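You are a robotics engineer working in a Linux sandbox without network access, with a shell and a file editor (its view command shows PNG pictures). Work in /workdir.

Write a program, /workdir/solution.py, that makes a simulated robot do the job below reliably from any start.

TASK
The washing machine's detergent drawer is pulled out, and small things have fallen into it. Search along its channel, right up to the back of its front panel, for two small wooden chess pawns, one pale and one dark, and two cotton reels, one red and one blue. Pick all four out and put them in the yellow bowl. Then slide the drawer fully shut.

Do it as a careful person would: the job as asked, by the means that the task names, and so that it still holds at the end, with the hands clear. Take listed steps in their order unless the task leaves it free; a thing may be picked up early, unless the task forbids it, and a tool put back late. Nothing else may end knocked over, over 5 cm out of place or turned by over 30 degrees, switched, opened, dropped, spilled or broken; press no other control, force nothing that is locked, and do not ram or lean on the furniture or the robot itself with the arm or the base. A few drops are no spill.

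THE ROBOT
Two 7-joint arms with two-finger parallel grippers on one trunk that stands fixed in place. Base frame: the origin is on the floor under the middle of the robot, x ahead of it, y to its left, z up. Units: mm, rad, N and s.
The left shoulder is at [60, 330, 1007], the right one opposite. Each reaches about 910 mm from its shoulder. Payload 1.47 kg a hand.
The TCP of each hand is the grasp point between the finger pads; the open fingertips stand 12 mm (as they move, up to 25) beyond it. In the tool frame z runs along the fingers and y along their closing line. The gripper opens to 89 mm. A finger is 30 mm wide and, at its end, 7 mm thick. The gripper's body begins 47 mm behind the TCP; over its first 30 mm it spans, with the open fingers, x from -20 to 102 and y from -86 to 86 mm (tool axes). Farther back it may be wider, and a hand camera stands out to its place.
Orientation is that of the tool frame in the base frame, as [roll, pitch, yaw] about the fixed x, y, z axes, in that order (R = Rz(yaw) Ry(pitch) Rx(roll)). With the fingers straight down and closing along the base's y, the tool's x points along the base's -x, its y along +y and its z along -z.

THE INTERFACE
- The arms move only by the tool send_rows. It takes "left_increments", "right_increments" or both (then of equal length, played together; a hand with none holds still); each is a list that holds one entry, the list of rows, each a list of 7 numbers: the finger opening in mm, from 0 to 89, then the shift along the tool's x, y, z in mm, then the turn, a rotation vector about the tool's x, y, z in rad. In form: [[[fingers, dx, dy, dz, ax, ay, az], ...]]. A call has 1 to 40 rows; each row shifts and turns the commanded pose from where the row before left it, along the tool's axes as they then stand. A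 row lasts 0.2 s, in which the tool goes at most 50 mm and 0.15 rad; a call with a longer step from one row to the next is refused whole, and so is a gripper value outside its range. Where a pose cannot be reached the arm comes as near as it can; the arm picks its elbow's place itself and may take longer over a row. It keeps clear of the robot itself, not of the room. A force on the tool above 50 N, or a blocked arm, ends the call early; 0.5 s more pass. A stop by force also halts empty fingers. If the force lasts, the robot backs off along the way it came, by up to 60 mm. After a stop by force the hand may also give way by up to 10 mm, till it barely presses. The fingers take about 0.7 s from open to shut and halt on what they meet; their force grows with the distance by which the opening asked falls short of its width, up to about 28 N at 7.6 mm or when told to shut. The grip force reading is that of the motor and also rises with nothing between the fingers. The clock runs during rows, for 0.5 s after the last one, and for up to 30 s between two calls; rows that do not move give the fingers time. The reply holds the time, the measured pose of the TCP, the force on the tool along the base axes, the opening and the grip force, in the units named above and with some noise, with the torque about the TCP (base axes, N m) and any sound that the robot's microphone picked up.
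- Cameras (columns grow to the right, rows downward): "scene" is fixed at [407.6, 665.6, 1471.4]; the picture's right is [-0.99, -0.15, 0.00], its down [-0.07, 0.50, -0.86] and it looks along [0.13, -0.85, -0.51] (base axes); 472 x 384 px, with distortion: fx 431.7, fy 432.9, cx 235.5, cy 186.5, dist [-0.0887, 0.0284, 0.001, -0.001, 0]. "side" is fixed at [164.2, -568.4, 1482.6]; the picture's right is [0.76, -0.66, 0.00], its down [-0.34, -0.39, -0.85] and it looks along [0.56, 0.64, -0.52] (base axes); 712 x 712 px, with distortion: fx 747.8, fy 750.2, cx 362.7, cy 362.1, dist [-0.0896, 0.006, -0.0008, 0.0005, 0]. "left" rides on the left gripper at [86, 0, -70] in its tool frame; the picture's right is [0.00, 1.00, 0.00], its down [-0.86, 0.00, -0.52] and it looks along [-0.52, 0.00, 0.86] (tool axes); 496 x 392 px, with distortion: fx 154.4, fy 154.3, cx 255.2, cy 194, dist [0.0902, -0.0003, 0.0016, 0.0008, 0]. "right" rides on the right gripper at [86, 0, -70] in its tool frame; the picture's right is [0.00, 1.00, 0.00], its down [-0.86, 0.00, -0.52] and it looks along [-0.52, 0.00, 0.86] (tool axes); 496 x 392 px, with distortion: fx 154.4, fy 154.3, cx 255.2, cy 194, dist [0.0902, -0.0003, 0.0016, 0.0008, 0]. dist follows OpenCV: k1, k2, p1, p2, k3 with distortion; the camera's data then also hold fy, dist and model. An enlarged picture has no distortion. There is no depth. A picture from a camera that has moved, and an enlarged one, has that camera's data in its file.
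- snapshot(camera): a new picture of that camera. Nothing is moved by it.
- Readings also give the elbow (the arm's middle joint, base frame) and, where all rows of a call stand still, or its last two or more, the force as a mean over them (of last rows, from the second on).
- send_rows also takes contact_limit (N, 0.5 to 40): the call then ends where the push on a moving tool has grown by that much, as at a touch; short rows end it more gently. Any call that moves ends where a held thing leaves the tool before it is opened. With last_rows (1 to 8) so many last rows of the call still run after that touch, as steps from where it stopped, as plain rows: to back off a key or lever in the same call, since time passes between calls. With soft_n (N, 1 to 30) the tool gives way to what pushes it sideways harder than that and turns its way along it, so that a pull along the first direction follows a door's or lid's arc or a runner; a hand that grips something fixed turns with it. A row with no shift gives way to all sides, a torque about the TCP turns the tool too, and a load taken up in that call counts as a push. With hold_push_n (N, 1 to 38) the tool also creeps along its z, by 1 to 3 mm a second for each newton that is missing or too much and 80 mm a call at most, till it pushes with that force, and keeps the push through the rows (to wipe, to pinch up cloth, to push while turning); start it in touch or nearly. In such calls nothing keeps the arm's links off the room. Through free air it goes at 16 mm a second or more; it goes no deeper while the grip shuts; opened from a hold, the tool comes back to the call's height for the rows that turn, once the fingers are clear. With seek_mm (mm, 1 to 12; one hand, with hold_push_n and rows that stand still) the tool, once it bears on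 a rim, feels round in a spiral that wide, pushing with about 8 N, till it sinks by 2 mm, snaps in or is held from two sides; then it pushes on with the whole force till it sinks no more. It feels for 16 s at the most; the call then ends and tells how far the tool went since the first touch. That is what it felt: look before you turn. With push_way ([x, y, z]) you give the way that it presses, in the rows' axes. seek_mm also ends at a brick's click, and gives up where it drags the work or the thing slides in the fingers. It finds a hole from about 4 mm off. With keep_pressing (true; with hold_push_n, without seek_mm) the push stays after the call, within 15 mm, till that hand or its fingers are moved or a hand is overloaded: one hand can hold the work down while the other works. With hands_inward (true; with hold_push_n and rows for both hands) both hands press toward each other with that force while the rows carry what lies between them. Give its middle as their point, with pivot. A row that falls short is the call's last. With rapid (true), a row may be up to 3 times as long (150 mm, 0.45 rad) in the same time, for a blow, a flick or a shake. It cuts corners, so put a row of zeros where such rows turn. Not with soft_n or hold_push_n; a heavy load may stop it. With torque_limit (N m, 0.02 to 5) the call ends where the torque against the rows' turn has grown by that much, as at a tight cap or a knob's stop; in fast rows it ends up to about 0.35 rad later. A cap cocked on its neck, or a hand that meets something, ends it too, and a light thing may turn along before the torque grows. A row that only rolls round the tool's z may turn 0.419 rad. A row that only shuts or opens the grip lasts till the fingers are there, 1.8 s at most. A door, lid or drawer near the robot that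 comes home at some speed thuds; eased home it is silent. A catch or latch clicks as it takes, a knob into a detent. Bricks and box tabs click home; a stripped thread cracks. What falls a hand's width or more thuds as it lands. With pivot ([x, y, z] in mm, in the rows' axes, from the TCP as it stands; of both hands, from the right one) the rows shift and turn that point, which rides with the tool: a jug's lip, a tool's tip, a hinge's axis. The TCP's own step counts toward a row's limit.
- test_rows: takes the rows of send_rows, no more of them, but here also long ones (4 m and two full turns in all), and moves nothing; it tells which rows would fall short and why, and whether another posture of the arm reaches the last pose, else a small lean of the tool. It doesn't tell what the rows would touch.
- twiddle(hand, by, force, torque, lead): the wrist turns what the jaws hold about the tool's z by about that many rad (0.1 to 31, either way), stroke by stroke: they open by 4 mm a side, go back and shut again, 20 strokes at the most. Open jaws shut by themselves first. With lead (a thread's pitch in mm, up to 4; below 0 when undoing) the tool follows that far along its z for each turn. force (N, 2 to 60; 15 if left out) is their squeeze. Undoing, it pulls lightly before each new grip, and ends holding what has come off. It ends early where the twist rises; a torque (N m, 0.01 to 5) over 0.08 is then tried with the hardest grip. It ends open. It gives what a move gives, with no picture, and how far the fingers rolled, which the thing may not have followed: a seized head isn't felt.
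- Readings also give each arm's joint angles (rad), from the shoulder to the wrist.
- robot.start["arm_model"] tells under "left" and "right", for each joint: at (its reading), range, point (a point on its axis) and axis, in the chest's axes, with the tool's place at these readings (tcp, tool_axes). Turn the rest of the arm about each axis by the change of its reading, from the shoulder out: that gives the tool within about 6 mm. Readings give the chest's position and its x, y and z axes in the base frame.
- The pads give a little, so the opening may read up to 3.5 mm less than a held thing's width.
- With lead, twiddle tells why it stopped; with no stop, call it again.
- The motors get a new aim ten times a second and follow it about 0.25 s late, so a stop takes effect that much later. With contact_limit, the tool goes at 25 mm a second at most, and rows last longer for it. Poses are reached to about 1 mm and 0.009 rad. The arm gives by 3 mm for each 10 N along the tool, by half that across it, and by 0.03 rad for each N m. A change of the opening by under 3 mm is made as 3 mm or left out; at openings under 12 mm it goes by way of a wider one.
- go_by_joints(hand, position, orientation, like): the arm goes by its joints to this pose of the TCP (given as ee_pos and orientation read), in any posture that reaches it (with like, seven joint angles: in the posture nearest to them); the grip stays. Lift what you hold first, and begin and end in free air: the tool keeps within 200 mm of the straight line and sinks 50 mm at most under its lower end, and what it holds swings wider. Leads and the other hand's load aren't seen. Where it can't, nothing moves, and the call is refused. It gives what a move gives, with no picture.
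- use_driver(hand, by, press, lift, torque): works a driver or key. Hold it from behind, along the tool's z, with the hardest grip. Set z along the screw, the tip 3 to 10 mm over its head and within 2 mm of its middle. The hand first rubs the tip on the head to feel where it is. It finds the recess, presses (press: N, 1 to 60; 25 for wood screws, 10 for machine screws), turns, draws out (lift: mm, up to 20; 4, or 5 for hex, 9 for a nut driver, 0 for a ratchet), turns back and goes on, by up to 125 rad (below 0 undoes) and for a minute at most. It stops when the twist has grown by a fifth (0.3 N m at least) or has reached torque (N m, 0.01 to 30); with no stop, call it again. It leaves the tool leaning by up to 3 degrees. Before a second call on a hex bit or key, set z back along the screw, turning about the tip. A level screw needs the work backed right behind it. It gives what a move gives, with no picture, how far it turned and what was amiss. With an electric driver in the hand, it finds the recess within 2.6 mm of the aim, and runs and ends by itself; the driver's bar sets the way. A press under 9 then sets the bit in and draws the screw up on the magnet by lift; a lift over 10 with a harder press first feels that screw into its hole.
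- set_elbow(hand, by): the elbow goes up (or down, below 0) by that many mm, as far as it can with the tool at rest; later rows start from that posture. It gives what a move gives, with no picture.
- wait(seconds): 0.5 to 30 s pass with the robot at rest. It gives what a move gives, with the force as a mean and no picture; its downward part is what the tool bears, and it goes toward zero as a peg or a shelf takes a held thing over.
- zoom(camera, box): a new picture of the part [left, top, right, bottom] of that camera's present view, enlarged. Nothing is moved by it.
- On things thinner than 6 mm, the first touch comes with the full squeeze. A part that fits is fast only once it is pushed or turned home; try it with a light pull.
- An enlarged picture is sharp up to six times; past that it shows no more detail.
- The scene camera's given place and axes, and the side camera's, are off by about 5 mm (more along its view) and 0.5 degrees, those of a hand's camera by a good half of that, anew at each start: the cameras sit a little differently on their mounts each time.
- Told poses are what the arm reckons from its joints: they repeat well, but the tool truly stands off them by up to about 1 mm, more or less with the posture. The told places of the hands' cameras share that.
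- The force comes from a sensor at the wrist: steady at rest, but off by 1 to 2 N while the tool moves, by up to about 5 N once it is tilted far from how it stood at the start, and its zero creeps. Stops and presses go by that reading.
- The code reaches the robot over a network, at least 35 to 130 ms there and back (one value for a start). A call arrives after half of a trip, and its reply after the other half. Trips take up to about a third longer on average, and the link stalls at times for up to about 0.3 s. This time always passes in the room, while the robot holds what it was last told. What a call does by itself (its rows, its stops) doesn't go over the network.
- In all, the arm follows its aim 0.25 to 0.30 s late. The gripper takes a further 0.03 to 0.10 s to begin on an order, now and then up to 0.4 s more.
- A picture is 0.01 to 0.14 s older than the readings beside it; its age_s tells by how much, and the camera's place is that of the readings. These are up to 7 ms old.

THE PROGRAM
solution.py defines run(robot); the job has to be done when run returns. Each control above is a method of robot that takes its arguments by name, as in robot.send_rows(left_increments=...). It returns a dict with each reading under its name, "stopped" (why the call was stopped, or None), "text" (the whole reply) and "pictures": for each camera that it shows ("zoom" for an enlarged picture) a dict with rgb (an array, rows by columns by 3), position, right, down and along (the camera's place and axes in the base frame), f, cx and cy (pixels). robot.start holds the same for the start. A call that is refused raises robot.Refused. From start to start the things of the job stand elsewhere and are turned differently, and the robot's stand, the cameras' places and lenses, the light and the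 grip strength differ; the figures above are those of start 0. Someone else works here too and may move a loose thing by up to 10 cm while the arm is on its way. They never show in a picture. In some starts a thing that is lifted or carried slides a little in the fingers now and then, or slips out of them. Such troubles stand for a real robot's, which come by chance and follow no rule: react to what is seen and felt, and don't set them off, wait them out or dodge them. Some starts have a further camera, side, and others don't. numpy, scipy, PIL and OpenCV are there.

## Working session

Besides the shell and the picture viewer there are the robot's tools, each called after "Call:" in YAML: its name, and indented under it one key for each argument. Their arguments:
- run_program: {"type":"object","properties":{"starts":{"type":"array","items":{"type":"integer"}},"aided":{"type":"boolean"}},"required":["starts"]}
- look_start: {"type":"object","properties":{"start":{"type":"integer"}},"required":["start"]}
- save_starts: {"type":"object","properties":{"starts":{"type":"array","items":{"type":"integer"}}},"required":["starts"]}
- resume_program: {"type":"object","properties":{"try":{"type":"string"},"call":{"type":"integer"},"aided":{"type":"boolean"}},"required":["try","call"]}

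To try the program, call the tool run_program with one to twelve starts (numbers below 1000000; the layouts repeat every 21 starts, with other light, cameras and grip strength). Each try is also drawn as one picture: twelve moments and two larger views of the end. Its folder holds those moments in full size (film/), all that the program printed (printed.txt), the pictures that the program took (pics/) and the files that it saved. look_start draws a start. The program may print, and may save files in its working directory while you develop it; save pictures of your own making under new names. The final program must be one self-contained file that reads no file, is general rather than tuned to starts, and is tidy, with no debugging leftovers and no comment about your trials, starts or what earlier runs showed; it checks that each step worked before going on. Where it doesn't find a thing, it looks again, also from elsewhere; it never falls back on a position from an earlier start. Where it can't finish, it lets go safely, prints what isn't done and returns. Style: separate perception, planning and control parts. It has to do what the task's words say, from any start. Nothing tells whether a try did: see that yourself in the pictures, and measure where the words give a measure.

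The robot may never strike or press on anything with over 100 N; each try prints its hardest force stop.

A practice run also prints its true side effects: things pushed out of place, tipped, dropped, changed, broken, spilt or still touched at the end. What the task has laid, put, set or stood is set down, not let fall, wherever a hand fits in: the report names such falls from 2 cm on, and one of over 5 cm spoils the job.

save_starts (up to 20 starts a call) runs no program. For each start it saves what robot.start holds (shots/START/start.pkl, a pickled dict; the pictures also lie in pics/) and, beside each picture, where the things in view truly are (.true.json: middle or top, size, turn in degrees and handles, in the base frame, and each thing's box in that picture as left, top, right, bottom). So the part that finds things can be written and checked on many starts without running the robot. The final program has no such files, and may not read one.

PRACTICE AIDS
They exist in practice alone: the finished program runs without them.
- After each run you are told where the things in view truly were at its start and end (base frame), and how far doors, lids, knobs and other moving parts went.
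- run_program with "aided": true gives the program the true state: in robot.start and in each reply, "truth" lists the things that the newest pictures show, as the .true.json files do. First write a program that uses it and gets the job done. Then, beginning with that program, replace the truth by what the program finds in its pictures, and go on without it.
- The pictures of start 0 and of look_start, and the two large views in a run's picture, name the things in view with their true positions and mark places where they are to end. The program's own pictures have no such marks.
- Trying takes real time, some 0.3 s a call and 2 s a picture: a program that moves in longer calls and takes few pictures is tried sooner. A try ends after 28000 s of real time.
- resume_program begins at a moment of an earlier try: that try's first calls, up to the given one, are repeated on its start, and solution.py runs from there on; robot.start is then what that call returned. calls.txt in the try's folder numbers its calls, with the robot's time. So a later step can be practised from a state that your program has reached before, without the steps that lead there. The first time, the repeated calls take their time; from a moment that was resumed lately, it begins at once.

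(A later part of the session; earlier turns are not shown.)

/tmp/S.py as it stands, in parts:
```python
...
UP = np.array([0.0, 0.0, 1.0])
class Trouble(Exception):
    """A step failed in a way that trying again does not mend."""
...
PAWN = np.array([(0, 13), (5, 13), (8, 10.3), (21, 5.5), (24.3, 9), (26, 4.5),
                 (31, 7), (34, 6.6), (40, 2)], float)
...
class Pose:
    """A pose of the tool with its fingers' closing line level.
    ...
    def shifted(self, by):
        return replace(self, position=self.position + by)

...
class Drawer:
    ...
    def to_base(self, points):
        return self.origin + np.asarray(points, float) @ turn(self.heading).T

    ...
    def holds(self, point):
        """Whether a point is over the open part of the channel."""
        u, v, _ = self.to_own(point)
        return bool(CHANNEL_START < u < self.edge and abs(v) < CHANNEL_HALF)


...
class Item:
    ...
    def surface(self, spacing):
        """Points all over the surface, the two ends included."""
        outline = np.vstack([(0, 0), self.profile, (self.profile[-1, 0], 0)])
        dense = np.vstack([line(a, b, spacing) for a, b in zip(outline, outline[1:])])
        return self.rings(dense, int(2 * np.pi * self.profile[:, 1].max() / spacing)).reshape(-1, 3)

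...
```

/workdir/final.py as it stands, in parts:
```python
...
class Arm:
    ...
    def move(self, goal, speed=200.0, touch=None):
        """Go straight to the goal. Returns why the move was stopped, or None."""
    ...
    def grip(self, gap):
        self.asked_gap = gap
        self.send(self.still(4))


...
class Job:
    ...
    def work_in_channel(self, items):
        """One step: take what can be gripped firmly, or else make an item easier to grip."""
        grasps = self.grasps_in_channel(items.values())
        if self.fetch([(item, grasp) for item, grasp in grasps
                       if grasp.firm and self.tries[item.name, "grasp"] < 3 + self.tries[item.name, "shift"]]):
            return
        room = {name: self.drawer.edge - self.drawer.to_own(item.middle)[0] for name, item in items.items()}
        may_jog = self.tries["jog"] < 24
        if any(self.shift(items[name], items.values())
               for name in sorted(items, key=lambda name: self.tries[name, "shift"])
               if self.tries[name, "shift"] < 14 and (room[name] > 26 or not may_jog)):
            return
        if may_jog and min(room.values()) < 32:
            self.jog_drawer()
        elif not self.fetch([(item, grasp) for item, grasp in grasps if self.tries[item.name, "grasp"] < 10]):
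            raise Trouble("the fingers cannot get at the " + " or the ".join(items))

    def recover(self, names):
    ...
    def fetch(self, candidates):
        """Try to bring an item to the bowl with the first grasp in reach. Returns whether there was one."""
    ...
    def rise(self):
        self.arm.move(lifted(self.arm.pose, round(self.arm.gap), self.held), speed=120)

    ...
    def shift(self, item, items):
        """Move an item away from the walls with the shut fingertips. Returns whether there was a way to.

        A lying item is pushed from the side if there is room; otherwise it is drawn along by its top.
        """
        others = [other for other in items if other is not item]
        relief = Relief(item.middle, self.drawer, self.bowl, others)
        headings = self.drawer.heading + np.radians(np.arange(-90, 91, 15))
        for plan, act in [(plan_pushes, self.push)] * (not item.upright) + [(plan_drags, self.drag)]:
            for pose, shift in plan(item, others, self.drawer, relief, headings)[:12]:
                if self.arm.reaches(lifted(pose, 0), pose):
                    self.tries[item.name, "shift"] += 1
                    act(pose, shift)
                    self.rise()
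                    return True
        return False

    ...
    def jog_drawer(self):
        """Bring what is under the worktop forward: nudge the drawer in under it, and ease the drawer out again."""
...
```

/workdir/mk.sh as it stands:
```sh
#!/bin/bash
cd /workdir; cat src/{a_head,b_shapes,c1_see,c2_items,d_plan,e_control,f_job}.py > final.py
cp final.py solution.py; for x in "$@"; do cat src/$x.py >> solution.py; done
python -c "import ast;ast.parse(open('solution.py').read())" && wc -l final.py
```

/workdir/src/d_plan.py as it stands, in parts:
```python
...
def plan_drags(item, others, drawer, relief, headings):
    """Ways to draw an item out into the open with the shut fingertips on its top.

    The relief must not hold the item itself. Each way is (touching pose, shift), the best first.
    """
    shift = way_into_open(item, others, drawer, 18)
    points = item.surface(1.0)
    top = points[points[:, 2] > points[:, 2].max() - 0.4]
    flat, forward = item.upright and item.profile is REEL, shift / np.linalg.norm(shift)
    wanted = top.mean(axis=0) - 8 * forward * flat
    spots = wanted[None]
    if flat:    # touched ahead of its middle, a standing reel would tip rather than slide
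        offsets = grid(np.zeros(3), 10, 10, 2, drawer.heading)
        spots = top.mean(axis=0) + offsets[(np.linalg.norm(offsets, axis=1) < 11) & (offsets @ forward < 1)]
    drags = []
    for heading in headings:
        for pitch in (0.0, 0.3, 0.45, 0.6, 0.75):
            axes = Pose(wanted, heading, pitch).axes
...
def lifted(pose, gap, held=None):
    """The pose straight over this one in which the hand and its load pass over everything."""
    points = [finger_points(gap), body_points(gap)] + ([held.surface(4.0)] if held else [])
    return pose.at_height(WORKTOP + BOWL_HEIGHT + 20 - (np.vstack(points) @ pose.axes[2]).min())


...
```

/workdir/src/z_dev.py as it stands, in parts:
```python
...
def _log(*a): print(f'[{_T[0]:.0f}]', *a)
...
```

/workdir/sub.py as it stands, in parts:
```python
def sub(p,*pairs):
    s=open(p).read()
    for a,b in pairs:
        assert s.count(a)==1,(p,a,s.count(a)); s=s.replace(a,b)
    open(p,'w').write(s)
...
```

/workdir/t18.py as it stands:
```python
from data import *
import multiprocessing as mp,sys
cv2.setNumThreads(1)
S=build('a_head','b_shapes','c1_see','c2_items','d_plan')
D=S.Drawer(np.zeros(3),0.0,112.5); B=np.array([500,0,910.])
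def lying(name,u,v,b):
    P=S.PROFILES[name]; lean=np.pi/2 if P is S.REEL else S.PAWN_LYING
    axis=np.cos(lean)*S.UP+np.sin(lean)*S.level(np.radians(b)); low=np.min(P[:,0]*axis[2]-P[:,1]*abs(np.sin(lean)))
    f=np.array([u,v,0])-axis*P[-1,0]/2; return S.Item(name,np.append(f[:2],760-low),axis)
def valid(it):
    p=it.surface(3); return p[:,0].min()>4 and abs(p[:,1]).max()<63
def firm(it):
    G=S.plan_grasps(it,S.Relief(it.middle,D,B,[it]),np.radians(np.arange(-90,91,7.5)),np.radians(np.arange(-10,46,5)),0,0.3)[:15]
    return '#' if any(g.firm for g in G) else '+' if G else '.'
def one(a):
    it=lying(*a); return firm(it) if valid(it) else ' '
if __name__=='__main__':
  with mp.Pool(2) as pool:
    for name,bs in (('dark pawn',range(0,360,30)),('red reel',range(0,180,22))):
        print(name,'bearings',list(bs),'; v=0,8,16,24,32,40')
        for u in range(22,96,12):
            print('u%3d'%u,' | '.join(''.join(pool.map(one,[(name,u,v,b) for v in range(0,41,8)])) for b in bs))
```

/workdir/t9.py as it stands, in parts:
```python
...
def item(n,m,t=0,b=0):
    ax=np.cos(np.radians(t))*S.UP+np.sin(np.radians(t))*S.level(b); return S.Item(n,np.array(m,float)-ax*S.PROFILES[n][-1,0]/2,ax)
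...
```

```bash
cd /workdir && cat src/e_control.py && cat src/z_dev.py src/z_fault.py src/z_fault2.py src/z_collect.py; cat fl.sh lg.sh odd.sh
```

```text
# =============================================================================
# Control
# =============================================================================

class Arm:
    """One arm, moved along straight lines that start and end gently."""

    ROW_TIME, MOST_ROWS, TURN_SPEED = 0.2, 38, 0.6
    GOOD_POSTURE = [1.1, -0.3, -0.4, 1.8, -0.1, 1.6, -2.2]    # the elbow up, the wrist free to reach inward

    def __init__(self, robot, hand):
        self.robot, self.hand = robot, hand
        self.side = 1.0 if hand == "left" else -1.0
        self.shoulder = (np.array(robot.start["chest position"])
                         + robot.start["arm_model"][hand]["point"][0])
        self.heading, self.usual_joints = 0.0, None
        self.take(robot.start)
        self.asked_gap = min(self.gap, 89.0)

    def take(self, reply):
        self.position = np.array(reply[f"{self.hand}_ee_pos"], float)
        self.axes = Rotation.from_euler("xyz", reply[f"{self.hand}_orientation"]).as_matrix()
        self.gap = reply[f"{self.hand}_finger_gap"]
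        self.joints = np.array(reply[f"{self.hand}_joint angles"], float)
        change = bearing(self.axes[:, 1]) - np.pi / 2 - self.heading
        self.heading += (change + np.pi) % (2 * np.pi) - np.pi
        return reply.get("stopped")

    @property
    def pose(self):
        pitch = np.arctan2(self.axes[:, 2] @ level(self.heading), -self.axes[2, 2])
        return Pose(self.position, self.heading, float(pitch))

    def rows_through(self, poses):
        rows, position, axes = [], self.position, self.axes
        for pose in poses:
            rows.append([float(self.asked_gap), *((pose.position - position) @ axes).tolist(),
                         *Rotation.from_matrix(axes.T @ pose.axes).as_rotvec().tolist()])
            position, axes = pose.position, pose.axes
        return rows

    def send(self, rows, **limits):
        return self.take(self.robot.send_rows(**{f"{self.hand}_increments": [rows]}, **limits))

    def still(self, count):
        return [[float(self.asked_gap), 0, 0, 0, 0, 0, 0]] * count

    @staticmethod
    def between(start, end, shares):
        return [Pose(start.position + s * (end.position - start.position),
                     start.heading + s * (end.heading - start.heading),
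                     start.pitch + s * (end.pitch - start.pitch)) for s in shares]

    def reaches(self, *poses):
        """Whether the arm can go through these poses from where it is."""
        stops = [self.pose, *poses]
        path = [p for a, b in zip(stops, stops[1:]) for p in self.between(a, b, (0.25, 0.5, 0.75, 1))]
        reply = self.robot.test_rows(**{f"{self.hand}_increments": [self.rows_through(path)]})
        return "fall short" not in reply["text"]

    def move(self, goal, speed=200.0, touch=None):
        """Go straight to the goal. Returns why the move was stopped, or None."""
        start = self.pose
        swing = np.hypot(goal.heading - start.heading, goal.pitch - start.pitch)
        seconds = max(np.linalg.norm(goal.position - start.position) / speed, swing / self.TURN_SPEED)
        count = int((1.0 if touch else 1.5) * seconds / self.ROW_TIME) + 1
        s = np.arange(1, count + 1) / count
        rows = self.rows_through(self.between(start, goal, s if touch else s * s * (3 - 2 * s)))
        limits = {"contact_limit": touch} if touch else {}
        for first in range(0, count, self.MOST_ROWS):
            last = first + self.MOST_ROWS >= count
            stopped = self.send(rows[first:first + self.MOST_ROWS] + self.still(2 * last), **limits)
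            if stopped:
                return stopped
        return None

    def go(self, goal, speed=200.0, within=3.0):
        """Move through free air and correct what is left over. Returns whether it got there."""
        for _ in range(3):
            if self.move(goal, speed):
                return False
            askew = Rotation.from_matrix(self.axes.T @ goal.axes).magnitude()
            if np.linalg.norm(goal.position - self.position) < within and askew < 0.012 * within + 0.004:
                return True
        return bool(np.linalg.norm(goal.position - self.position) < 2 * within + 1 and askew < 0.06)

    def unwind(self, pose):
        """Go by the joints to a pose high in free air, and into a good posture there."""
        with suppress(self.robot.Refused):
            self.take(self.robot.go_by_joints(
                hand=self.hand, position=pose.position.tolist(), like=self.GOOD_POSTURE,
                orientation=Rotation.from_matrix(pose.axes).as_euler("xyz").tolist()))

    def keep_posture(self):
        """Round trips make the joints drift. At a pose that the arm keeps coming back to, undo that."""
        if self.usual_joints is None or np.abs(self.joints - self.usual_joints).max() > 0.6:
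            pose = self.pose
            self.go(pose.shifted(90 * UP), within=10)
            self.unwind(self.pose)
            self.go(pose, within=10)
            self.usual_joints = self.joints

    def stroke(self, direction, steps):
        """Go along a direction by these lengths, one to a row."""
        self.send(self.rows_through([self.pose.shifted(direction * d) for d in np.cumsum(steps)]) + self.still(2))

    def grip(self, gap):
        self.asked_gap = gap
        self.send(self.still(4))


class Eye:
    """The camera on an arm's hand."""

    def __init__(self, robot, arm):
        self.robot, self.arm = robot, arm
        self.lens = robot.start["pictures"][arm.hand]
        view = View(self.lens)
        self.mount, self.mount_axes = (view.position - arm.position) @ arm.axes, arm.axes.T @ view.axes
        self.mount_error = np.zeros(6)

    def go(self, position, heading, pitch):
        """Take the camera, not the TCP, to a position."""
        pose = Pose(position, heading, pitch)
        self.arm.go(pose.shifted(-pose.axes @ self.mount), within=10)

    def look(self, centre, radius):
        """An enlarged view of a level circle."""
        circle = centre + radius * np.array([level(a) for a in np.linspace(0, 2 * np.pi, 24)])
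        local = ((circle - self.arm.position) @ self.arm.axes - self.mount) @ self.mount_axes
        flat = np.clip(local[:, :2] / np.maximum(local[:, 2:], 1), -1.6, 1.6)
        flat *= 1 + self.lens["dist"][0] * np.sum(flat ** 2, axis=1, keepdims=True)
        size = np.array(self.lens["rgb"].shape[1::-1]) - 1
        pixels = np.clip(flat * self.lens["f"] + (self.lens["cx"], self.lens["cy"]), 0, size)
        half = size / 2 * np.clip((np.ptp(pixels, axis=0) / size).max(), 1 / 6, 1)
        middle = np.clip((pixels.min(axis=0) + pixels.max(axis=0)) / 2, half, size - half)
        box = [int(round(x)) for x in (*(middle - half), *(middle + half))]
        return View(self.robot.zoom(camera=self.arm.hand, box=box)["pictures"]["zoom"]).correct(self.mount_error)




# ---- development logging (not part of the final program) ----
import pickle as _pk, time as _tm
_N = [0]; _JOB = [None]; _T = [0]; _TXT = ['']
def _log(*a): print(f'[{_T[0]:.0f}]', *a)
def _own(p):
    d = _JOB[0].drawer
    return np.round(d.to_own(p) if d else p).astype(int).tolist()
def _wrap(cls, name, after=None, before=None):
    f = getattr(cls, name)
    def g(self, *a, **k):
        if before: before(self, *a, **k)
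        r = f(self, *a, **k)
        if after: after(self, r, *a, **k)
        return r
    setattr(cls, name, g)
def _items(r): return ' '.join(f'{n[:4]}{_own(i.middle)}t{np.degrees(np.arccos(np.clip(i.axis[2],-1,1))):.0f}'.replace(' ', '') + ('' if i.upright else 'b%.0f' % (np.degrees(bearing(i.axis) - _JOB[0].drawer.heading) % 360)) for n, i in r.items())
def _take(s, r, reply):
    s.force = np.array(reply[f'{s.hand}_contact_force'], float)
    _T[0] = reply.get('time', 0); t = reply.get('text', ''); _TXT[0] = t[t.find('(row'):][:70] if 'out of reach' in t else ''
    if r and 'as much as was asked' not in r: _log('  STOP', r[:130], s.gap)
    if 'heard' in reply.get('text', ''): _log('  ', reply['text'][reply['text'].index('heard'):].splitlines()[0])
def _look(s, v, centre, radius):
    j = _JOB[0]
    _pk.dump(dict(pic=dict(rgb=v.rgb.astype('u1'), f=v.focal, cx=v.centre[0], cy=v.centre[1], position=v.told_position, right=v.told_axes[:, 0], down=v.told_axes[:, 1], along=v.told_axes[:, 2]),
                  error=s.mount_error, centre=centre, radius=radius, bowl=j.bowl, drawer=j.drawer and (j.drawer.origin, j.drawer.heading, j.drawer.edge), time=_T[0]), open(f'{_N[0]:02d}_v.pkl', 'wb')); _N[0] += 1
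_wrap(Job, '__init__', before=lambda s, r: _JOB.__setitem__(0, s))
_wrap(Arm, 'take', _take); _wrap(Eye, 'look', _look)
_wrap(Arm, 'go', lambda s, r, goal, *a, **k: r or _log('  NOT THERE', s.hand, np.round(goal.position - s.position, 1), round(goal.heading - s.heading, 2), _TXT[0]))
_wrap(Job, 'survey', lambda s, r, *a: _log('survey', _N[0], np.round(getattr(r, 'origin', r)).tolist()))
_wrap(Job, 'measure_drawer', lambda s, r, *a: _log(s.arm.hand, 'drawer', np.round(s.drawer.to_base((29.7, 2.2, 0))[:2], 1), round(np.degrees(s.drawer.heading), 1), round(s.drawer.edge, 1), 'cal', np.round(s.eye.mount_error * [1, 1, 1, 300, 300, 300], 1)))
_wrap(Job, 'search_channel', lambda s, r, *a: _log('channel', _N[0], round(s.drawer.edge, 1), _items(r)))
_wrap(Job, 'search_worktop', lambda s, r, *a: _log('WORKTOP', _N[0], _items(r)))
_wrap(Job, 'look_into_bowl', lambda s, r, *a: _log('bowl', _N[0], _own(s.bowl), _items(s.contents), 'UNSEEN' * (len(s.contents) - len(s.in_sight))))
_wrap(Job, 'pick', lambda s, r, i, g: _log('pick' if r else 'PICK FAILED', i.name, f'h{np.degrees(g.pose.heading-s.drawer.heading):.0f} p{np.degrees(g.pose.pitch):.0f} c{g.clearance} w{g.width} b{g.bite:.1f} r{g.run_up}', s.arm.gap))
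_wrap(Job, 'descend', lambda s, r, p, *a, **k: r or _log('  BLOCKED', np.round(s.arm.position - p.position, 1), s.arm.force))
_wrap(Job, 'shift', before=lambda s, i, *a: setattr(s, '_n', i.name))
_wrap(Job, 'drag', lambda s, r, p, d: _log('drag', s._n, np.round(d @ turn(s.drawer.heading))[:2].astype(int).tolist(), 'p%.2f' % p.pitch))
_wrap(Job, 'push', lambda s, r, p, d: _log('push', s._n, np.round(d @ turn(s.drawer.heading))[:2].astype(int).tolist(), 'p%.2f' % p.pitch))
_wrap(Job, 'jog_drawer', lambda s, r: _log('JOG'))
_wrap(Job, 'let_go', before=lambda s: s.held and _log('  set', _own(s.arm.position + s.arm.axes @ s.held.middle), 'low %.1f' % ((s.held.surface(3) @ s.arm.axes[2]).min() + s.arm.position[2] - BOWL_FLOOR), 'p%.2f h%.2f' % (s.arm.pose.pitch, s.arm.heading), s.arm.gap, s.arm.force))
def _kp0(s, p): s._j = np.array(s.joints)
def _kp(s, r, p): _log('  unwind', np.round(s._j, 1).tolist(), '->', np.round(s.joints, 1).tolist(), 'REFUSED' * bool((s._j == s.joints).all()))
_wrap(Arm, 'unwind', _kp, _kp0)
_psd = plan_setting_down
def plan_setting_down(*a):
    if a[-1]: _log('  blocked at', _own(a[-1][-1][0]), round(a[-1][-1][1]))
    return _psd(*a)
def _mv(s, r, goal, speed=200, touch=None):
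    if touch == 3 and speed == 4: _log('  shut gap %.1f' % ((goal.position - s.position) @ level(goal.heading) - 3), bool(r))
_wrap(Arm, 'move', _mv)
_run = run
def run(robot):
    try: _run(robot)
    except Exception:
        import traceback; print('CRASH', traceback.format_exc())
    print(' ' * 2500 + '.')

# ---- injected faults (development only) ----
_P = [0]; _RNG = [None]
def _drop(j):
    j.arm.grip(j.arm.gap + 12); j.arm.grip(0.0); _log('  INJECTED DROP')
_pick = Job.pick
def _fpick(j, item, grasp):
    if _RNG[0] is None: _RNG[0] = np.random.default_rng(int(abs(j.bowl[0] * 1000)))
    r = _pick(j, item, grasp)
    if not r: return r
    _P[0] += 1; rng = _RNG[0]
    if _P[0] in (1, 4):
        j.arm.move(replace(j.arm.pose.at_height(grasp.pose.position[2] + rng.uniform(70, 170)), pitch=grasp.pose.pitch + rng.uniform(0, 0.3)))
        _drop(j); j.rise(); return j.still_holding()
    if _P[0] == 3:
        j.bowl_is_at(j.bowl + 85 * level(rng.uniform(1.5, 4.8))); _log('  INJECTED BOWL SHIFT')
    if _P[0] == 6:
        a = j.arm; u = j.drawer.to_own(a.position)[0]
        a.move(a.pose.shifted((rng.uniform(125, 185) - u) * level(j.drawer.heading)), speed=100); _drop(j); return j.still_holding()
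    return r
Job.pick = _fpick

# ---- injected faults (development only): the bowl is not where it is believed; at last a Trouble ----
_P = [0]; _RNG = [None]
_pick = Job.pick
def _fpick(j, item, grasp):
    if _RNG[0] is None: _RNG[0] = np.random.default_rng(int(abs(j.bowl[0] * 1000)))
    r = _pick(j, item, grasp)
    if not r: return r
    _P[0] += 1; rng = _RNG[0]
    j.bowl_is_at(j.bowl + rng.uniform(60, 100) * level([0, 3.14, 1.57, 4.7, 0.0][min(_P[0], 4)] + rng.uniform(-0.5, 0.5))); _log('  INJECTED BOWL SHIFT')
    return r
Job.pick = _fpick
_sib = Job.set_in_bowl
def _fsib(j, gap):
    if _P[0] == 4: raise Trouble('INJECTED trouble')
    return _sib(j, gap)
Job.set_in_bowl = _fsib

# ---- data collection (development only) ----
_TR = [None]
def _look2(s, centre, radius):
    z = s.robot.zoom
    class R:
        def zoom(self, **k):
            r = z(**k); _TR[0] = r.get('truth'); return r
    keep, s.robot = s.robot, R()
    try: v = _look1(s, centre, radius)
    finally: s.robot = keep
    v.truth = _TR[0]; v.n = _N[0] - 1
    return v
_look1 = Eye.look; Eye.look = _look2
def _round(j, centre, radius, lefts):
    outward, views = bearing(centre - j.arm.shoulder), []
    for left in lefts:
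        for back, pitch in ((40, 0.0), (40, 0.3), (50, 0.6), (70, 0.8), (130, 0.8), (230, 0.8)):
            pose = Pose(centre + turn(outward) @ (-back, left, 0), outward + 0.35 * j.arm.side - left / 350, pitch).at_height(WORKTOP + 220)
            if j.arm.reaches(pose):
                j.arm.go(pose, within=10); break
        views.append(j.eye.look(centre + 30 * UP, radius))
    return views
def _collect(j):
    rng = np.random.default_rng(int(abs(j.bowl[0] * 1000))); sets = []
    def shots(name):
        j.arm.asked_gap = 0.0; wide = []
        for k, c in enumerate(np.linspace(j.drawer.to_base((j.drawer.edge + 100, 0, WORKTOP)), j.bowl, 3)):
            wide += _round(j, c, 230, (120, 0, -120)[::1 - 2 * (k % 2)])
        true = [t for v in wide for t in v.truth if name and name[-4:] in t['name'] and t['centre'][2] > 900 and apart(np.array(t['centre']), j.bowl) > 45]
        near = _round(j, np.array([*true[0]['centre'][:2], WORKTOP]), 80, (-110, 0, 110)) if true else []
        sets.append(dict(name=name, true=true[0] if true else None, wide=[v.n for v in wide], near=[v.n for v in near], bowl=j.bowl))
        _pk.dump(sets, open('sets.pkl', 'wb')); _log('SET', name, true and (_own(true[0]['centre']), true[0].get('tilt')))
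        if true:
            place = on_worktop(j.drawer, j.bowl)
            return fit_item(name, [Evidence(v, place) for v in near], np.array(true[0]['centre']), WORKTOP, [])[0]
    shots(None)
    hover = Job.hover_over_bowl; count = Counter()
    def fhover(j, gap):
        name = j.held.name; count[name] += 1
        if count[name] > {'pale pawn': 3, 'dark pawn': 2}.get(name, 1): return hover(j, gap)
        a = j.arm; first = j.drawer.to_base((j.drawer.edge + 30, 0, WORKTOP))
        inland = j.drawer.edge + 30 - j.drawer.to_own(a.position)[0]
        if inland > 0: a.move(a.pose.shifted(inland * level(j.drawer.heading)), speed=100)
        d = apart(first, j.bowl); p = first + (j.bowl - first) * rng.uniform(min(60, d - 100), d - 95) / d
        a.move(lifted(j.reaching_for(p), gap, j.held), speed=100)
        a.grip(a.gap + 12); a.grip(0.0); j.held = None
        item = shots(name)
        if item:
            way = j.reaching_for(item.middle)
            grasps = plan_grasps(item, Relief(item.middle, j.drawer, j.bowl, [item]), np.sort(way.heading + a.side * np.arange(-0.6, 2.6, 0.15)), way.pitch + np.arange(0, 0.5, 0.12), way.heading, way.pitch + 0.1)
            if not j.fetch([(item, g) for g in grasps[:60]]): _log('NO GRASP', len(grasps), round(apart(item.middle, j.bowl))); j.contents[name] = item
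        else: _log('GONE', name); j.contents[name] = Item(name, np.zeros(3), UP)
        return False
    Job.hover_over_bowl = fhover
    for _ in range(14):
        items = j.search_channel(j.missing) if j.missing else {}
        if not items: break
        j.work_in_channel(items)
Job.empty_drawer = _collect
Job.shut_drawer = lambda j: None
#!/bin/bash
# compact action log: fl.sh RUN
for d in /workdir/runs/$1_start*; do echo "== $(basename $d)"; grep -v '^\.\.\.' $d/printed.txt | grep -v -E 'unwind|thud|survey|slipped|bowl [0-9]|t drawer|shut gap|^Done' | awk '/channel/{c=$0; next} /pick|PICK|drag|JOG/{n=($2=="PICK")?$4:$3; n=substr(n,1,4); m=""; if(n && match(c, n"\\[[^ ]*")) m=substr(c,RSTART,RLENGTH); printf " %s %s;", $2, m; next} /set/{match($0,/low [-0-9.]+/); printf " %s;\n", substr($0,RSTART,RLENGTH); next} {$1=""; printf "%s;", substr($0,1,60)}'; done
#!/bin/bash
# short log: lg.sh RUN
for d in /workdir/runs/$1_start*; do echo "== $(basename $d)"; grep -v '^\.\.\.' $d/printed.txt | grep -v -E '\] (survey|channel)|heard: thud' | sed -E 's/(  plan [-0-9.]+ z[0-9]+;)+/+/' | awk '/\] bowl/ && !/UNSEEN/{last=$0; next} /shut gap/ && last{print last; last=""} {print}' | cut -c1-170; done
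#!/bin/bash
# only the unusual lines: odd.sh RUN
/workdir/lg.sh $1 | grep -E '==|NOT|BLOCK|block|FAIL|slip|UNSEEN|WORKTOP|STOP|Stopped|CRASH|JOG|low (1[5-9]|[2-9][0-9])' | sed -E 's/^\[[0-9]+\] JOG/JOG/' | uniq -c | sed -E 's/^ +1 //' | cut -c1-140
```

```bash
cd /workdir && cat src/c2_items.py; cat t19.py; cat sub.py
```

```text
@dataclass(frozen=True)
class Place:
    """Where to look for items: the height they rest at, which lines of sight lead there, and whether it mirrors."""
    floor: float
    shows: Callable
    shiny: bool = False


def in_channel(drawer):
    def shows(view, rays):
        def at(z):
            return np.moveaxis(drawer.to_own(view.at_height(rays, z)), -1, 0)
        u, v, _ = at(WALL_TOP)
        return ((np.abs(v) < CHANNEL_HALF) & (u > CHANNEL_START) & (at(PANEL_TOP)[0] > 1)
                & (at(LINTEL)[0] < drawer.edge + LINTEL_SETBACK - 2) & (at(WORKTOP_UNDERSIDE)[0] < drawer.edge - 2))
    return Place(CHANNEL_FLOOR, shows)


def in_bowl(bowl):
    return Place(BOWL_FLOOR,
                 lambda view, rays: apart(view.at_height(rays, WORKTOP + BOWL_HEIGHT), bowl) < BOWL_RIM - 5)


def on_worktop(drawer, bowl):
    def shows(view, rays):
        points = view.at_height(rays, WORKTOP + 20)
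        u = drawer.to_own(points)[..., 0] - drawer.edge
        beside = [apart(view.at_height(rays, WORKTOP + z), bowl) > radius + 7 for radius, z in BOWL_INSIDE[1:]]
        right, down, along = np.moveaxis(rays @ view.axes, -1, 0)
        past_shut_hand = down / along < np.clip(1.5 * np.abs(right / along) - 0.15, 0.07, 0.7)
        return ((u > -20) & (u < WORKTOP_DEPTH) & (apart(points, view.position) < 400)
                & np.all(beside, axis=0) & past_shut_hand)
    return Place(WORKTOP, shows, shiny=True)


class Evidence:
    """What one view shows of a place: the pixels that have each item's colour, and the bare ones."""

    def __init__(self, view, place):
        self.view = view
        pixels = np.dstack(np.meshgrid(*map(np.arange, view.pale.shape[::-1])))
        self.rays = rays = view.rays(pixels)
        self.inside = inside = place.shows(view, rays) & (rays[..., 2] < -0.2)
        distance = (place.floor + 20 - view.position[2]) / np.minimum(rays[..., 2], -0.2)
        self.pixel_size = distance * (rays @ view.axes[:, 2]) ** 1.5 / view.focal
        logs = np.log(cv2.GaussianBlur(view.rgb, (0, 0), 1.0) + 4)
        tints = np.dstack([logs[..., 0] - logs[..., 1], logs[..., 1] - logs[..., 2], logs.max(axis=2)])
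        ground = np.median(tints[inside], axis=0) if inside.any() else 0
        red, yellow, light = np.moveaxis(tints - ground, 2, 0)
        size = np.median(self.pixel_size)

        def tidied(mask, gaps, specks):
            mask = cv2.morphologyEx(mask.astype(np.uint8), cv2.MORPH_OPEN, disc(1))
            mask = cv2.morphologyEx(mask, cv2.MORPH_CLOSE, disc(round(gaps / size))) & inside
            return cv2.morphologyEx(mask, cv2.MORPH_OPEN, disc(round(specks / size)))

        bright = {"blue reel": (red + yellow < -0.15) & (yellow < -0.07),
                  "pale pawn": (yellow > 0.15) & (yellow > 1.15 * red) & (red > 0.03) & (light > -1.3),
                  "red reel": (red > 0.2) & (yellow < 0.2 * red + 0.01) & (light + 2.5 * red > -0.1)}
        brown = (red + 0.5 * yellow > 0.27 + 0.2 * light) & (red > 0.015) & (light < -0.45)
        if place.shiny:     # the bowl's mirror image is yellower than either wood
            bright["pale pawn"] &= red > np.maximum(0.41 * yellow, 0.12)
            brown &= red > 0.8 * yellow
        self.masks = {name: tidied(mask, 0.8, 1.0) for name, mask in bright.items()}
        fringes = cv2.dilate(np.max(list(self.masks.values()), axis=0), disc(round(1.0 / size)))
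        self.masks["dark pawn"] = tidied(brown & (fringes == 0), 2.2, 2.0)
        self.bare = self.plain = inside & ~np.any(list(self.masks.values()), axis=0)
        self.votes = {}
        for name, mask in self.masks.items():
            slack = 2.3 + 10 / self.pixel_size * (PROFILES[name] is REEL)      # a reel's ends hide some of its thread
            self.votes[name] = np.pad(np.where(cv2.distanceTransform(1 - mask, cv2.DIST_L2, 3) < slack,
                                               1, -1 * inside), 1)

    def vote(self, name, points):
        """For each point 1 if it is at an item's colour in this view, -1 if not, 0 if it does not show."""
        votes = self.votes[name]
        x, y = np.moveaxis(np.rint(self.view.project(points)).astype(int) + 1, -1, 0)
        return votes[y.clip(0, votes.shape[0] - 1), x.clip(0, votes.shape[1] - 1)]

    def drop_reflections(self, others, floor):
        """Reflections move with the eye, so keep only the colour that the other views show at the same spot."""
        for name, mask in self.masks.items():
            points = np.array([self.view.at_height(self.rays[mask > 0], floor + z) for z in range(2, 40, 4)])
            votes = np.array([other.vote(name, points) for other in others])
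            mask[mask > 0] = np.any(np.sum(votes > 0, axis=0) > 4 * np.sum(votes < 0, axis=0), axis=0)
        self.plain = self.inside & ~np.any(list(self.masks.values()), axis=0)

    def allow_for(self, items):
        """What these items cover is not bare: something else may be hidden there."""
        self.bare = self.plain.copy()
        for item in items:
            self.bare &= 0 == silhouette(item, item.rings(item.profile, 14), self.view,
                                         np.zeros(2), self.bare.shape, flanges=True)

    def blobs(self, name):
        """The patches of an item's colour that are about its size or less: (area, line of sight)."""
        _, _, stats, centres = cv2.connectedComponentsWithStats(self.masks[name])
        areas = stats[1:, cv2.CC_STAT_AREA] * self.pixel_size[tuple(centres[1:, ::-1].astype(int).T)] ** 2
        return [(area, self.view.rays(centre)) for area, centre in zip(areas, centres[1:]) if 20 < area < 2200]

    def window(self, name, around):
        """The part of the picture round a point: its corner, and its own, bare and other pixels in mm2."""
        rows, columns = self.bare.shape
        x, y = np.clip(self.view.project(around), 0, (columns - 1, rows - 1)).astype(int)
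        half = int(55 / self.pixel_size[y, x])
        left, top = max(x - half, 0), max(y - half, 0)
        part = np.s_[top:y + half, left:x + half]
        own, bare = self.masks[name][part] > 0, self.bare[part]
        return np.array([left, top]), np.float32([own, bare, ~own & ~bare]) * np.float32(self.pixel_size[y, x] ** 2)


def silhouette(item, rings, view, corner, shape, flanges=False):
    """The pixels that the item's coloured part covers; with flanges, those that all of it covers."""
    rings = np.clip((view.project(rings) - corner) * 8, -8000, 8000).astype(np.int32)
    parts = [(k, 1) for k in range(len(rings) - 1)]
    if item.profile is REEL and not flanges:
        parts = [(2, 1), (4 if (view.position - item.middle) @ item.axis > 0 else 0, 0)]
    mask = np.zeros(shape, np.uint8)
    for k, value in parts:
        cv2.fillConvexPoly(mask, cv2.convexHull(rings[k:k + 2].reshape(-1, 2)), value, shift=3)
    return mask


def climb(score, start, free, steps):
    """Compass search over the free entries of start. Returns the best score and where it is."""
    best = (score(start), start)
    for step in steps:
        for _ in range(8):
            before = best[0]
            for move in np.vstack([np.eye(len(start))[free], -np.eye(len(start))[free]]) * step:
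                best = max(best, (score(best[1] + move), best[1] + move), key=lambda pair: pair[0])
            if best[0] == before:
                break
    return best


def fit_item(name, seen, near, floor, solids):
    """The pose, standing, lying or leaning, whose outline best fits the item's colour near a point.

    It keeps out of the solids, which are other items. Returns the item, the area of its colour
    that this explains, and the shares of that colour explained and of the outline filled.
    """
    profile, lever = PROFILES[name], 20.0
    windows = [(evidence.view, *evidence.window(name, near)) for evidence in seen]
    gains = [np.tensordot(np.float32([1, -0.8, -0.1]), layers, 1) for _, _, layers in windows]

    def posed(x):
        """x holds the middle's x and y, the gap under the item, and its bearing and lean times lever."""
        lean = x[4] / lever
        axis = np.cos(lean) * UP + np.sin(lean) * level(x[3] / lever)
        lowest = np.min(profile[:, 0] * axis[2] - profile[:, 1] * abs(np.sin(lean)))
        foot = x[:3] - axis * profile[-1, 0] / 2
        return Item(name, np.append(foot[:2], floor + x[2] - lowest), axis)

    def outlines(item):
        rings = item.rings(profile, 14)
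        return [silhouette(item, rings, view, corner, layers.shape[1:]) for view, corner, layers in windows]

    def score(x):
        item = posed(x)
        covered = sum(cv2.mean(gain, mask)[0] * cv2.countNonZero(mask) for gain, mask in zip(gains, outlines(item)))
        return covered - 2 * abs(x[2]) - 30 * max(-x[2], 0) - 20 * sum(item.overlap(other) for other in solids)

    def starts(lean, count, span=2 * np.pi):
        return [np.array([near[0], near[1], 0, span * k / count * lever, lean * lever]) for k in range(count)]

    def best_of(guesses, free, keep):
        rough = sorted((climb(score, x, [0, 1], (7, 3)) for x in guesses), key=lambda pair: -pair[0])
        return max((climb(score, x, free, (3, 1.5, 0.6, 0.25)) for _, x in rough[:keep]), key=lambda pair: pair[0])

    standing = best_of(starts(0, 1), [0, 1], 1)
    lying = best_of(starts(np.pi / 2, 6, np.pi) if profile is REEL else starts(PAWN_LYING, 10), [0, 1, 3], 2)
    leaning = best_of([standing[1], lying[1], *starts(0.4, 5), *starts(1.0, 8)], [0, 1, 2, 3, 4], 3)
    margin = 0.06 * abs(leaning[0])
    item = posed(max((standing[0] + 1.5 * margin, standing[1]), (lying[0] + margin, lying[1]), leaning,
                     key=lambda pair: pair[0])[1])
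    own, bare, _ = sum(layers[:, mask > 0].sum(axis=1) for (_, _, layers), mask in zip(windows, outlines(item)))
    return item, own, own / (sum(layers[0].sum() for _, _, layers in windows) + 1), own / (own + bare + 1)


def likely_spots(name, seen, floor):
    """Where the largest patches of an item's colour lie."""
    blobs = [(area, evidence.view.at_height(ray, floor + 18))
             for evidence in seen for area, ray in evidence.blobs(name)]
    spots = []
    for _, spot in sorted(blobs, key=lambda blob: -blob[0]):
        if all(apart(spot, other) > 30 for other in spots):
            spots.append(spot)
    return spots[:4]


def find_items(names, views, place):
    """Those of the named items that the views show in a place, by name."""
    seen, found, merits = [Evidence(view, place) for view in views], {}, Counter()
    for evidence in seen if place.shiny else []:
        evidence.drop_reflections([other for other in seen if other is not evidence], place.floor)

    def fit(name, solid):
        others = [item for item in found.values() if item.name != name]
        for evidence in seen:
            evidence.allow_for(others)
        fits = [fit_item(name, seen, spot, place.floor, others * solid)
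                for spot in likely_spots(name, seen, place.floor)]
        fits = [(area * explained * filled, item) for item, area, explained, filled in fits
                if area > 40 and min(explained, filled) > 0.55
                and all(np.linalg.norm(item.middle - other.middle) > 15 for other in others)]
        if fits:
            merits[name], found[name] = max(fits, key=lambda pair: pair[0])

    def rank(name):
        """Shadows can pass for the dark pawn, so it comes last; of the rest, the most clearly seen first."""
        return name == "dark pawn", -sum(area for evidence in seen for area, _ in evidence.blobs(name))

    for name in sorted(names, key=rank):
        fit(name, solid=False)
    # Things that stand close hide each other, so those are fitted again, the least clearly seen first.
    for name in sorted(names, key=merits.__getitem__) if found else []:
        if name not in found or any(0 < apart(found[name].middle, other.middle) < 42 for other in found.values()):
            fit(name, solid=True)
    return found


def find_in_channel(names, views, drawer):
    """As find_items, with standing reels placed more exactly by their white tops."""
    found = find_items(names, views, in_channel(drawer))
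    for name, item in found.items():
        if item.profile is REEL and item.axis[2] > 0.99 and drawer.to_own(item.foot)[0] < drawer.edge - 15:
            tops = [top for view in views for top in find_reel_tops(view, item.foot, 3)
                    if apart(top, item.foot) < 3]
            if tops:
                found[name] = Item(name, np.append(np.mean(tops, axis=0)[:2], CHANNEL_FLOOR), UP)
    return found


from t18 import *
import time
def one(a):
    it=lying(*a)
    if not valid(it): return ' '
    if firm(it)=='#': return '#'
    R=S.Relief(it.middle,D,B,[]); H=np.radians(np.arange(-90,91,15))
    return 'p' if S.plan_pushes(it,[],D,R,H) else 'd' if S.plan_drags(it,[],D,R,H) else '.'
if __name__=='__main__':
  it=lying('dark pawn',37,39,90); t=time.time(); P=S.plan_pushes(it,[],D,S.Relief(it.middle,D,B,[]),np.radians(np.arange(-90,91,15))); print(time.time()-t,len(P),P[:1])
  with mp.Pool(2) as pool:
    for name,bs in (('dark pawn',range(0,360,30)),('red reel',range(0,180,30))):
        print(name,'bearings',list(bs),'; v=0,18,28,36,40,46')
        for u in (20,32,50,70,84):
            print('u%3d'%u,' | '.join(''.join(pool.map(one,[(name,u,v,b) for v in (0,18,28,36,40,46)])) for b in bs))
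def sub(p,*pairs):
    s=open(p).read()
    for a,b in pairs:
        assert s.count(a)==1,(p,a,s.count(a)); s=s.replace(a,b)
    open(p,'w').write(s)
def between(p,a,b,new):
    s=open(p).read(); i=s.index(a); j=s.index(b,i); open(p,'w').write(s[:i]+new+s[j:])
```

```bash
cd /workdir && cat t18.py && nproc && time python t19.py
```

```text
from data import *
import multiprocessing as mp,sys
cv2.setNumThreads(1)
S=build('a_head','b_shapes','c1_see','c2_items','d_plan')
D=S.Drawer(np.zeros(3),0.0,112.5); B=np.array([500,0,910.])
def lying(name,u,v,b):
    P=S.PROFILES[name]; lean=np.pi/2 if P is S.REEL else S.PAWN_LYING
    axis=np.cos(lean)*S.UP+np.sin(lean)*S.level(np.radians(b)); low=np.min(P[:,0]*axis[2]-P[:,1]*abs(np.sin(lean)))
    f=np.array([u,v,0])-axis*P[-1,0]/2; return S.Item(name,np.append(f[:2],760-low),axis)
def valid(it):
    p=it.surface(3); return p[:,0].min()>4 and abs(p[:,1]).max()<63
def firm(it):
    G=S.plan_grasps(it,S.Relief(it.middle,D,B,[it]),np.radians(np.arange(-90,91,7.5)),np.radians(np.arange(-10,46,5)),0,0.3)[:15]
    return '#' if any(g.firm for g in G) else '+' if G else '.'
def one(a):
    it=lying(*a); return firm(it) if valid(it) else ' '
if __name__=='__main__':
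  with mp.Pool(2) as pool:
    for name,bs in (('dark pawn',range(0,360,30)),('red reel',range(0,180,22))):
        print(name,'bearings',list(bs),'; v=0,8,16,24,32,40')
        for u in range(22,96,12):
            print('u%3d'%u,' | '.join(''.join(pool.map(one,[(name,u,v,b) for v in range(0,41,8)])) for b in bs))
2
0.30263829231262207 95 [(Pose(position=array([ 35.0175442 ,  44.05214668, 803.43457031]), heading=np.float64(0.0), pitch=0.0), array([  4.36140276, -32.71052072,   0.        ]))]
dark pawn bearings [0, 30, 60, 90, 120, 150, 180, 210, 240, 270, 300, 330] ; v=0,18,28,36,40,46
u 20        |        |        | #dppp  | dpppp  |        |        |        | dddd   | #dd..  |        |       
u 32 ##dddd | ##ppdd | ##ppp  | #pppp  | #pppp  | ###ppp | ##pppd | #ppdd  | #pdd   | #pdd.  | #pdd   | ###dd 
u 50 ##ppdd | ###ppd | #pppp  | #pppp  | ####p  | ###ppd | ##ppdd | ###dd  | #pd.   | #pdd.  | #pdd   | ##pdd 
u 70 ##pppd | ####pp | #####  | #pppp  | ppppp  | dpppdd | #ppddd | dpdd.  | ppd.   | #pd..  | #pp.   | #pppd 
u 84 ##pppp | ####pp | ppppp  | dpppp  | .....  | ...... | ...... | .....  | ....   | dpd..  | ppd.   | #pppp 
red reel bearings [0, 30, 60, 90, 120, 150] ; v=0,18,28,36,40,46
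u 20        |        |        | #ddd   |        |       
u 32 ##pddd |        | ppd    | #ddd   | ppd    |       
u 50 ##pddd | ###p   | #pp    | #ppp   | ##d    | ##dd  
u 70 ##pddd | ###p   | #pp    | #ddd   | ##p    | #ppd  
u 84 #ppddd | dppp   | ddd    | #ddd   | ddd    | dpdd  
real	1m15.956s
user	2m4.221s
sys	0m7.370s
```

```bash
cd /workdir && cat > e1.py <<'EOF'
from sub import *
sub('src/d_plan.py',
("""    points = item.surface(1.0)
    top = points""","""    points = item.surface(1.0)
    if item.profile is PAWN and not item.upright:   # by its collar: drawn by its foot, it would only rock
        points = points[(points - item.middle) @ item.axis > 0]
    top = points"""))
sub('src/f_job.py',
("""        if may_jog and min(room.values()) < 32:
            self.jog_drawer()
        elif not self.fetch([(item, grasp) for item, grasp in grasps if self.tries[item.name, "grasp"] < 10]):
            raise Trouble("the fingers cannot get at the " + " or the ".join(items))
""","""        too_deep = may_jog and min(room.values()) < 32
        if too_deep or not self.fetch([(item, grasp) for item, grasp in grasps if self.tries[item.name, "grasp"] < 10]):
            if not may_jog:
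                raise Trouble("the fingers cannot get at the " + " or the ".join(items))
            self.jog_drawer()
"""),
("""        A lying item is pushed from the side if there is room; otherwise it is drawn along by its top.
""","""        A standing item is drawn along by its top. A lying one is mostly pushed from the side, if there is room.
"""),
("""        for plan, act in [(plan_pushes, self.push)] * (not item.upright) + [(plan_drags, self.drag)]:
""","""        means = [(plan_pushes, self.push)] * (not item.upright) + [(plan_drags, self.drag)]
        for plan, act in means[::-1] if self.tries[item.name, "shift"] % 3 == 2 else means:
"""))
EOF
python e1.py && python t19.py
cat > src/z_gym.py <<'EOF'

# ---- gym (development only): what is picked is dropped back into the channel, again and again ----
_RNG = [None]; _DROPS = Counter()
_pick = Job.pick
def _gpick(j, item, grasp):
    if _RNG[0] is None: _RNG[0] = np.random.default_rng(int(abs(j.bowl[0] * 1000)))
    r = _pick(j, item, grasp); rng = _RNG[0]; a = j.arm
    if not r or _DROPS[item.name] >= (3 if item.profile is PAWN else 1) or not j.drawer.holds(item.middle): return r
    _DROPS[item.name] += 1
    spot = j.drawer.to_base((rng.uniform(22, 55), rng.choice([-1, 1]) * rng.uniform(15, 42), 0))
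    pose = Pose(spot, j.drawer.heading + rng.uniform(-0.3, 0.3), grasp.pose.pitch + rng.uniform(0.1, 0.5))
    pose = pose.shifted(-pose.axes @ j.held.middle)
    a.move(lifted(pose, 30, j.held), speed=100); a.move(pose.shifted(rng.uniform(850, 865) * UP), speed=100)
    a.grip(a.gap + 12); a.grip(0.0); j.held = None; _log('INJECTED', item.name); j.rise()
    for k in list(j.tries):
        if k == 'jog' or k[0] == item.name: del j.tries[k]
    return False
Job.pick = _gpick
_ed = Job.empty_drawer
def _ged(j):
    try: _ed(j)
    except Trouble as t:
        _log('TROUBLE', t)
        if 'found or reached' not in str(t): raise
        _ed(j)
Job.empty_drawer = _ged
EOF
cat > fl.sh <<'EOF'
#!/bin/bash
# compact action log: fl.sh RUN
for d in /workdir/runs/$1_start*; do echo "== $(basename $d)"; grep -v -E '^ +\.$' $d/printed.txt | grep -v -E 'unwind|thud|survey|slipped|bowl [0-9]|t drawer|shut gap|^Done' | awk '/channel/{c=$0; next} /INJECTED (pale|dark|red|blue)/{printf " |\n"; next} /pick|PICK|drag|push|JOG/{n=($2=="PICK")?$4:$3; n=substr(n,1,4); m=""; if(n && match(c, n"\\[[^ ]*")) m=substr(c,RSTART,RLENGTH); if($2=="push") m=m $NF; printf " %s %s;", $2, m; next} /set/{match($0,/low [-0-9.]+/); printf " %s;\n", substr($0,RSTART,RLENGTH); next} {$1=""; printf "%s;", substr($0,1,60)}'; done
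EOF
./mk.sh z_dev z_gym
```

```text
0.2910728454589844 95 [(Pose(position=array([ 35.0175442 ,  44.05214668, 803.43457031]), heading=np.float64(0.0), pitch=0.0), array([  4.36140276, -32.71052072,   0.        ]))]
dark pawn bearings [0, 30, 60, 90, 120, 150, 180, 210, 240, 270, 300, 330] ; v=0,18,28,36,40,46
u 20        |        |        | #dppp  | dpppp  |        |        |        | dddd   | #dddd  |        |       
u 32 ##dddd | ##ppdd | ##ppp  | #pppp  | #pppp  | ###ppp | ##pppd | #ppdd  | #pdd   | #pddd  | #pdd   | ###dd 
u 50 ##ppdd | ###ppd | #pppp  | #pppp  | ####p  | ###ppd | ##ppdd | ###dd  | #pdd   | #pddd  | #pdd   | ##pdd 
u 70 ##pppd | ####pp | #####  | #pppp  | ppppp  | dpppd. | #ppddd | dpddd  | ppdd   | #pddd  | #ppd   | #pppd 
u 84 ##pppp | ####pp | ppppp  | dpppp  | ddddd  | ddddd. | dddddd | ddddd  | dddd   | .p...  | pp..   | #pppp 
red reel bearings [0, 30, 60, 90, 120, 150] ; v=0,18,28,36,40,46
u 20        |        |        | #ddd   |        |       
u 32 ##pddd |        | ppd    | #ddd   | ppd    |       
u 50 ##pddd | ###p   | #pp    | #ppp   | ##d    | ##dd  
u 70 ##pddd | ###p   | #pp    | #ddd   | ##p    | #ppd  
u 84 #ppddd | dppp   | ddd    | #ddd   | ddd    | dpdd  
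1496 final.py
```

Call:
run_program:
  starts: [12,13]

```text
start 12: the program ran to its end; ended at 2973 s after 1363 calls; force stops 0; side effects: chess pawn was dropped, not set down; chess pawn was dropped, not set down; cotton reel was dropped, not set down; chess pawn was let fall 6 cm into its place; chess pawn was let fall 8 cm into its place; cotton reel was let fall 8 cm into its place; picture: runs/037_start12/film.png
truly, at the start (base frame, mm): chess pawn middle [307.0, 82.0, 780.0], turned -106.0 degrees; cereal bowl middle [584.0, 2.0, 940.0], turned 60.0 degrees; chess pawn middle [318.0, 134.0, 780.0], turned -93.0 degrees; cotton reel middle [358.0, 77.0, 784.0], turned -93.0 degrees; cotton reel middle [361.0, 137.0, 784.0], turned -93.0 degrees; detergent drawer middle [316.0, 111.0, 780.0], slid to 130.0 (shut 0.0, open 130.0)
truly, at the end (base frame, mm): chess pawn middle [307.0, 58.0, 770.0], turned -130.0 degrees; cereal bowl middle [584.0, 2.0, 940.0], turned 60.0 degrees; chess pawn middle [310.0, 107.0, 770.0], turned -95.0 degrees; cotton reel middle [315.0, 129.0, 775.0], turned 87.0 degrees; cotton reel middle [597.0, 12.0, 932.0], turned -127.0 degrees; detergent drawer middle [316.0, 111.0, 780.0], slid to 130.0 (shut 0.0, open 130.0); washing machine delay button middle [385.0, -83.0, 752.0], slid to -0.0 (shut 0.0, open 2.0); laundry capsule middle [419.0, -511.0, 944.0], turned -93.0 degrees; fabric softener bottle middle [558.0, -498.0, 1045.0], turned -103.0 degrees; laundry capsule middle [416.0, -561.0, 944.0], turned -93.0 degrees; laundry capsule tub middle [441.0, -537.0, 952.0], turned -93.0 degrees; washing machine speed button middle [381.0, -148.0, 752.0], slid to -0.0 (shut 0.0, open 2.0);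 laundry capsule middle [465.0, -513.0, 924.0], turned -93.0 degrees; cookery book middle [620.0, -512.0, 1035.0], turned -93.0 degrees; laundry capsule middle [462.0, -563.0, 924.0], turned -93.0 degrees
truly, parts that move: detergent drawer slides from 0 (shut) to 130 (open) mm: 130 at the start, 80.2 to 130 on the way, 130 at the end; washing machine delay button slides from 0 (shut) to 2 (open) mm: -0 at the start, -0 to -0 on the way, -0 at the end; washing machine speed button slides from 0 (shut) to 2 (open) mm: -0 at the start, -0 to -0 on the way, -0 at the end; washing machine start button slides from 0 (shut) to 2 (open) mm: -0 at the start, -0 to -0 on the way, -0 at the end; washer door turns from 0 (shut) to 125 (open) degrees: 0 at the start, 0 to 0 on the way, 0 at the end; washing machine programme dial turns from 0 (shut) to 315 (open) degrees: 0 at the start, 0 to 0 on the way, 0 at the end
                                                                                                                                                                                                                                                                                                                                                                                                                                                                                                                                                                                                                                                                                                                                                                                                                                                                                                                                                                                                                                                                                                                                                                                                                                                                                                                                                                                                                                                                                                                                  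                                                                                                                                                                                                                                                                                                                                                                                                                                                                                                                                                                                                                                                                                                                                                                                                                                                                                                                                                                                                                                                                .

start 13: the program ran to its end; ended at 1747 s after 802 calls; force stops 0; side effects: none; picture: runs/037_start13/film.png
truly, at the start (base frame, mm): chess pawn middle [333.0, -70.0, 780.0], turned -86.0 degrees; cereal bowl middle [618.0, -175.0, 940.0], turned -124.0 degrees; chess pawn middle [341.0, -1.0, 780.0], turned 13.0 degrees; cotton reel middle [376.0, -72.0, 784.0], turned -86.0 degrees; cotton reel middle [388.0, -17.0, 784.0], turned -68.0 degrees; detergent drawer middle [330.0, -43.0, 780.0], slid to 130.0 (shut 0.0, open 130.0)
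truly, at the end (base frame, mm): chess pawn middle [633.0, -197.0, 927.0], turned 120.0 degrees; cereal bowl middle [618.0, -174.0, 940.0], turned -127.0 degrees; chess pawn middle [606.0, -208.0, 932.0], turned 32.0 degrees; cotton reel middle [602.0, -161.0, 932.0], turned -37.0 degrees; cotton reel middle [637.0, -162.0, 941.0], turned -102.0 degrees; detergent drawer middle [460.0, -34.0, 780.0], slid to -0.0 (shut 0.0, open 130.0); washing machine delay button middle [422.0, -227.0, 752.0], slid to -0.0 (shut 0.0, open 2.0); washing machine speed button middle [427.0, -292.0, 752.0], slid to -0.0 (shut 0.0, open 2.0); washing machine start button middle [431.0, -357.0, 752.0], slid to -0.0 (shut 0.0, open 2.0)
truly, parts that move: detergent drawer slides from 0 (shut) to 130 (open) mm: 130 at the start, -0 to 130 on the way, -0 at the end; washing machine delay button slides from 0 (shut) to 2 (open) mm: -0 at the start, -0 to -0 on the way, -0 at the end; washing machine speed button slides from 0 (shut) to 2 (open) mm: -0 at the start, -0 to -0 on the way, -0 at the end; washing machine start button slides from 0 (shut) to 2 (open) mm: -0 at the start, -0 to -0 on the way, -0 at the end; washing machine programme dial turns from 0 (shut) to 315 (open) degrees: 0 at the start, 0 to 0 on the way, 0 at the end; washer door turns from 0 (shut) to 125 (open) degrees: 0 at the start, 0 to 0 on the way, 0 at the end
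                                                                                                                                                                                                                                                                                                                                                                                                                                                                                                                                                                                                                                                                                                                                                                                                                                                                                                                                                                                                                                                                                                                                                                                                                                                                                                                                                                                                                                                                                                                                                                                                                                                                                                                                                                                                                                                                                                                                                                                                                                                                                                                                                                                                                                                                                                                                                                                                                                                                                                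                                                                                                  .
```

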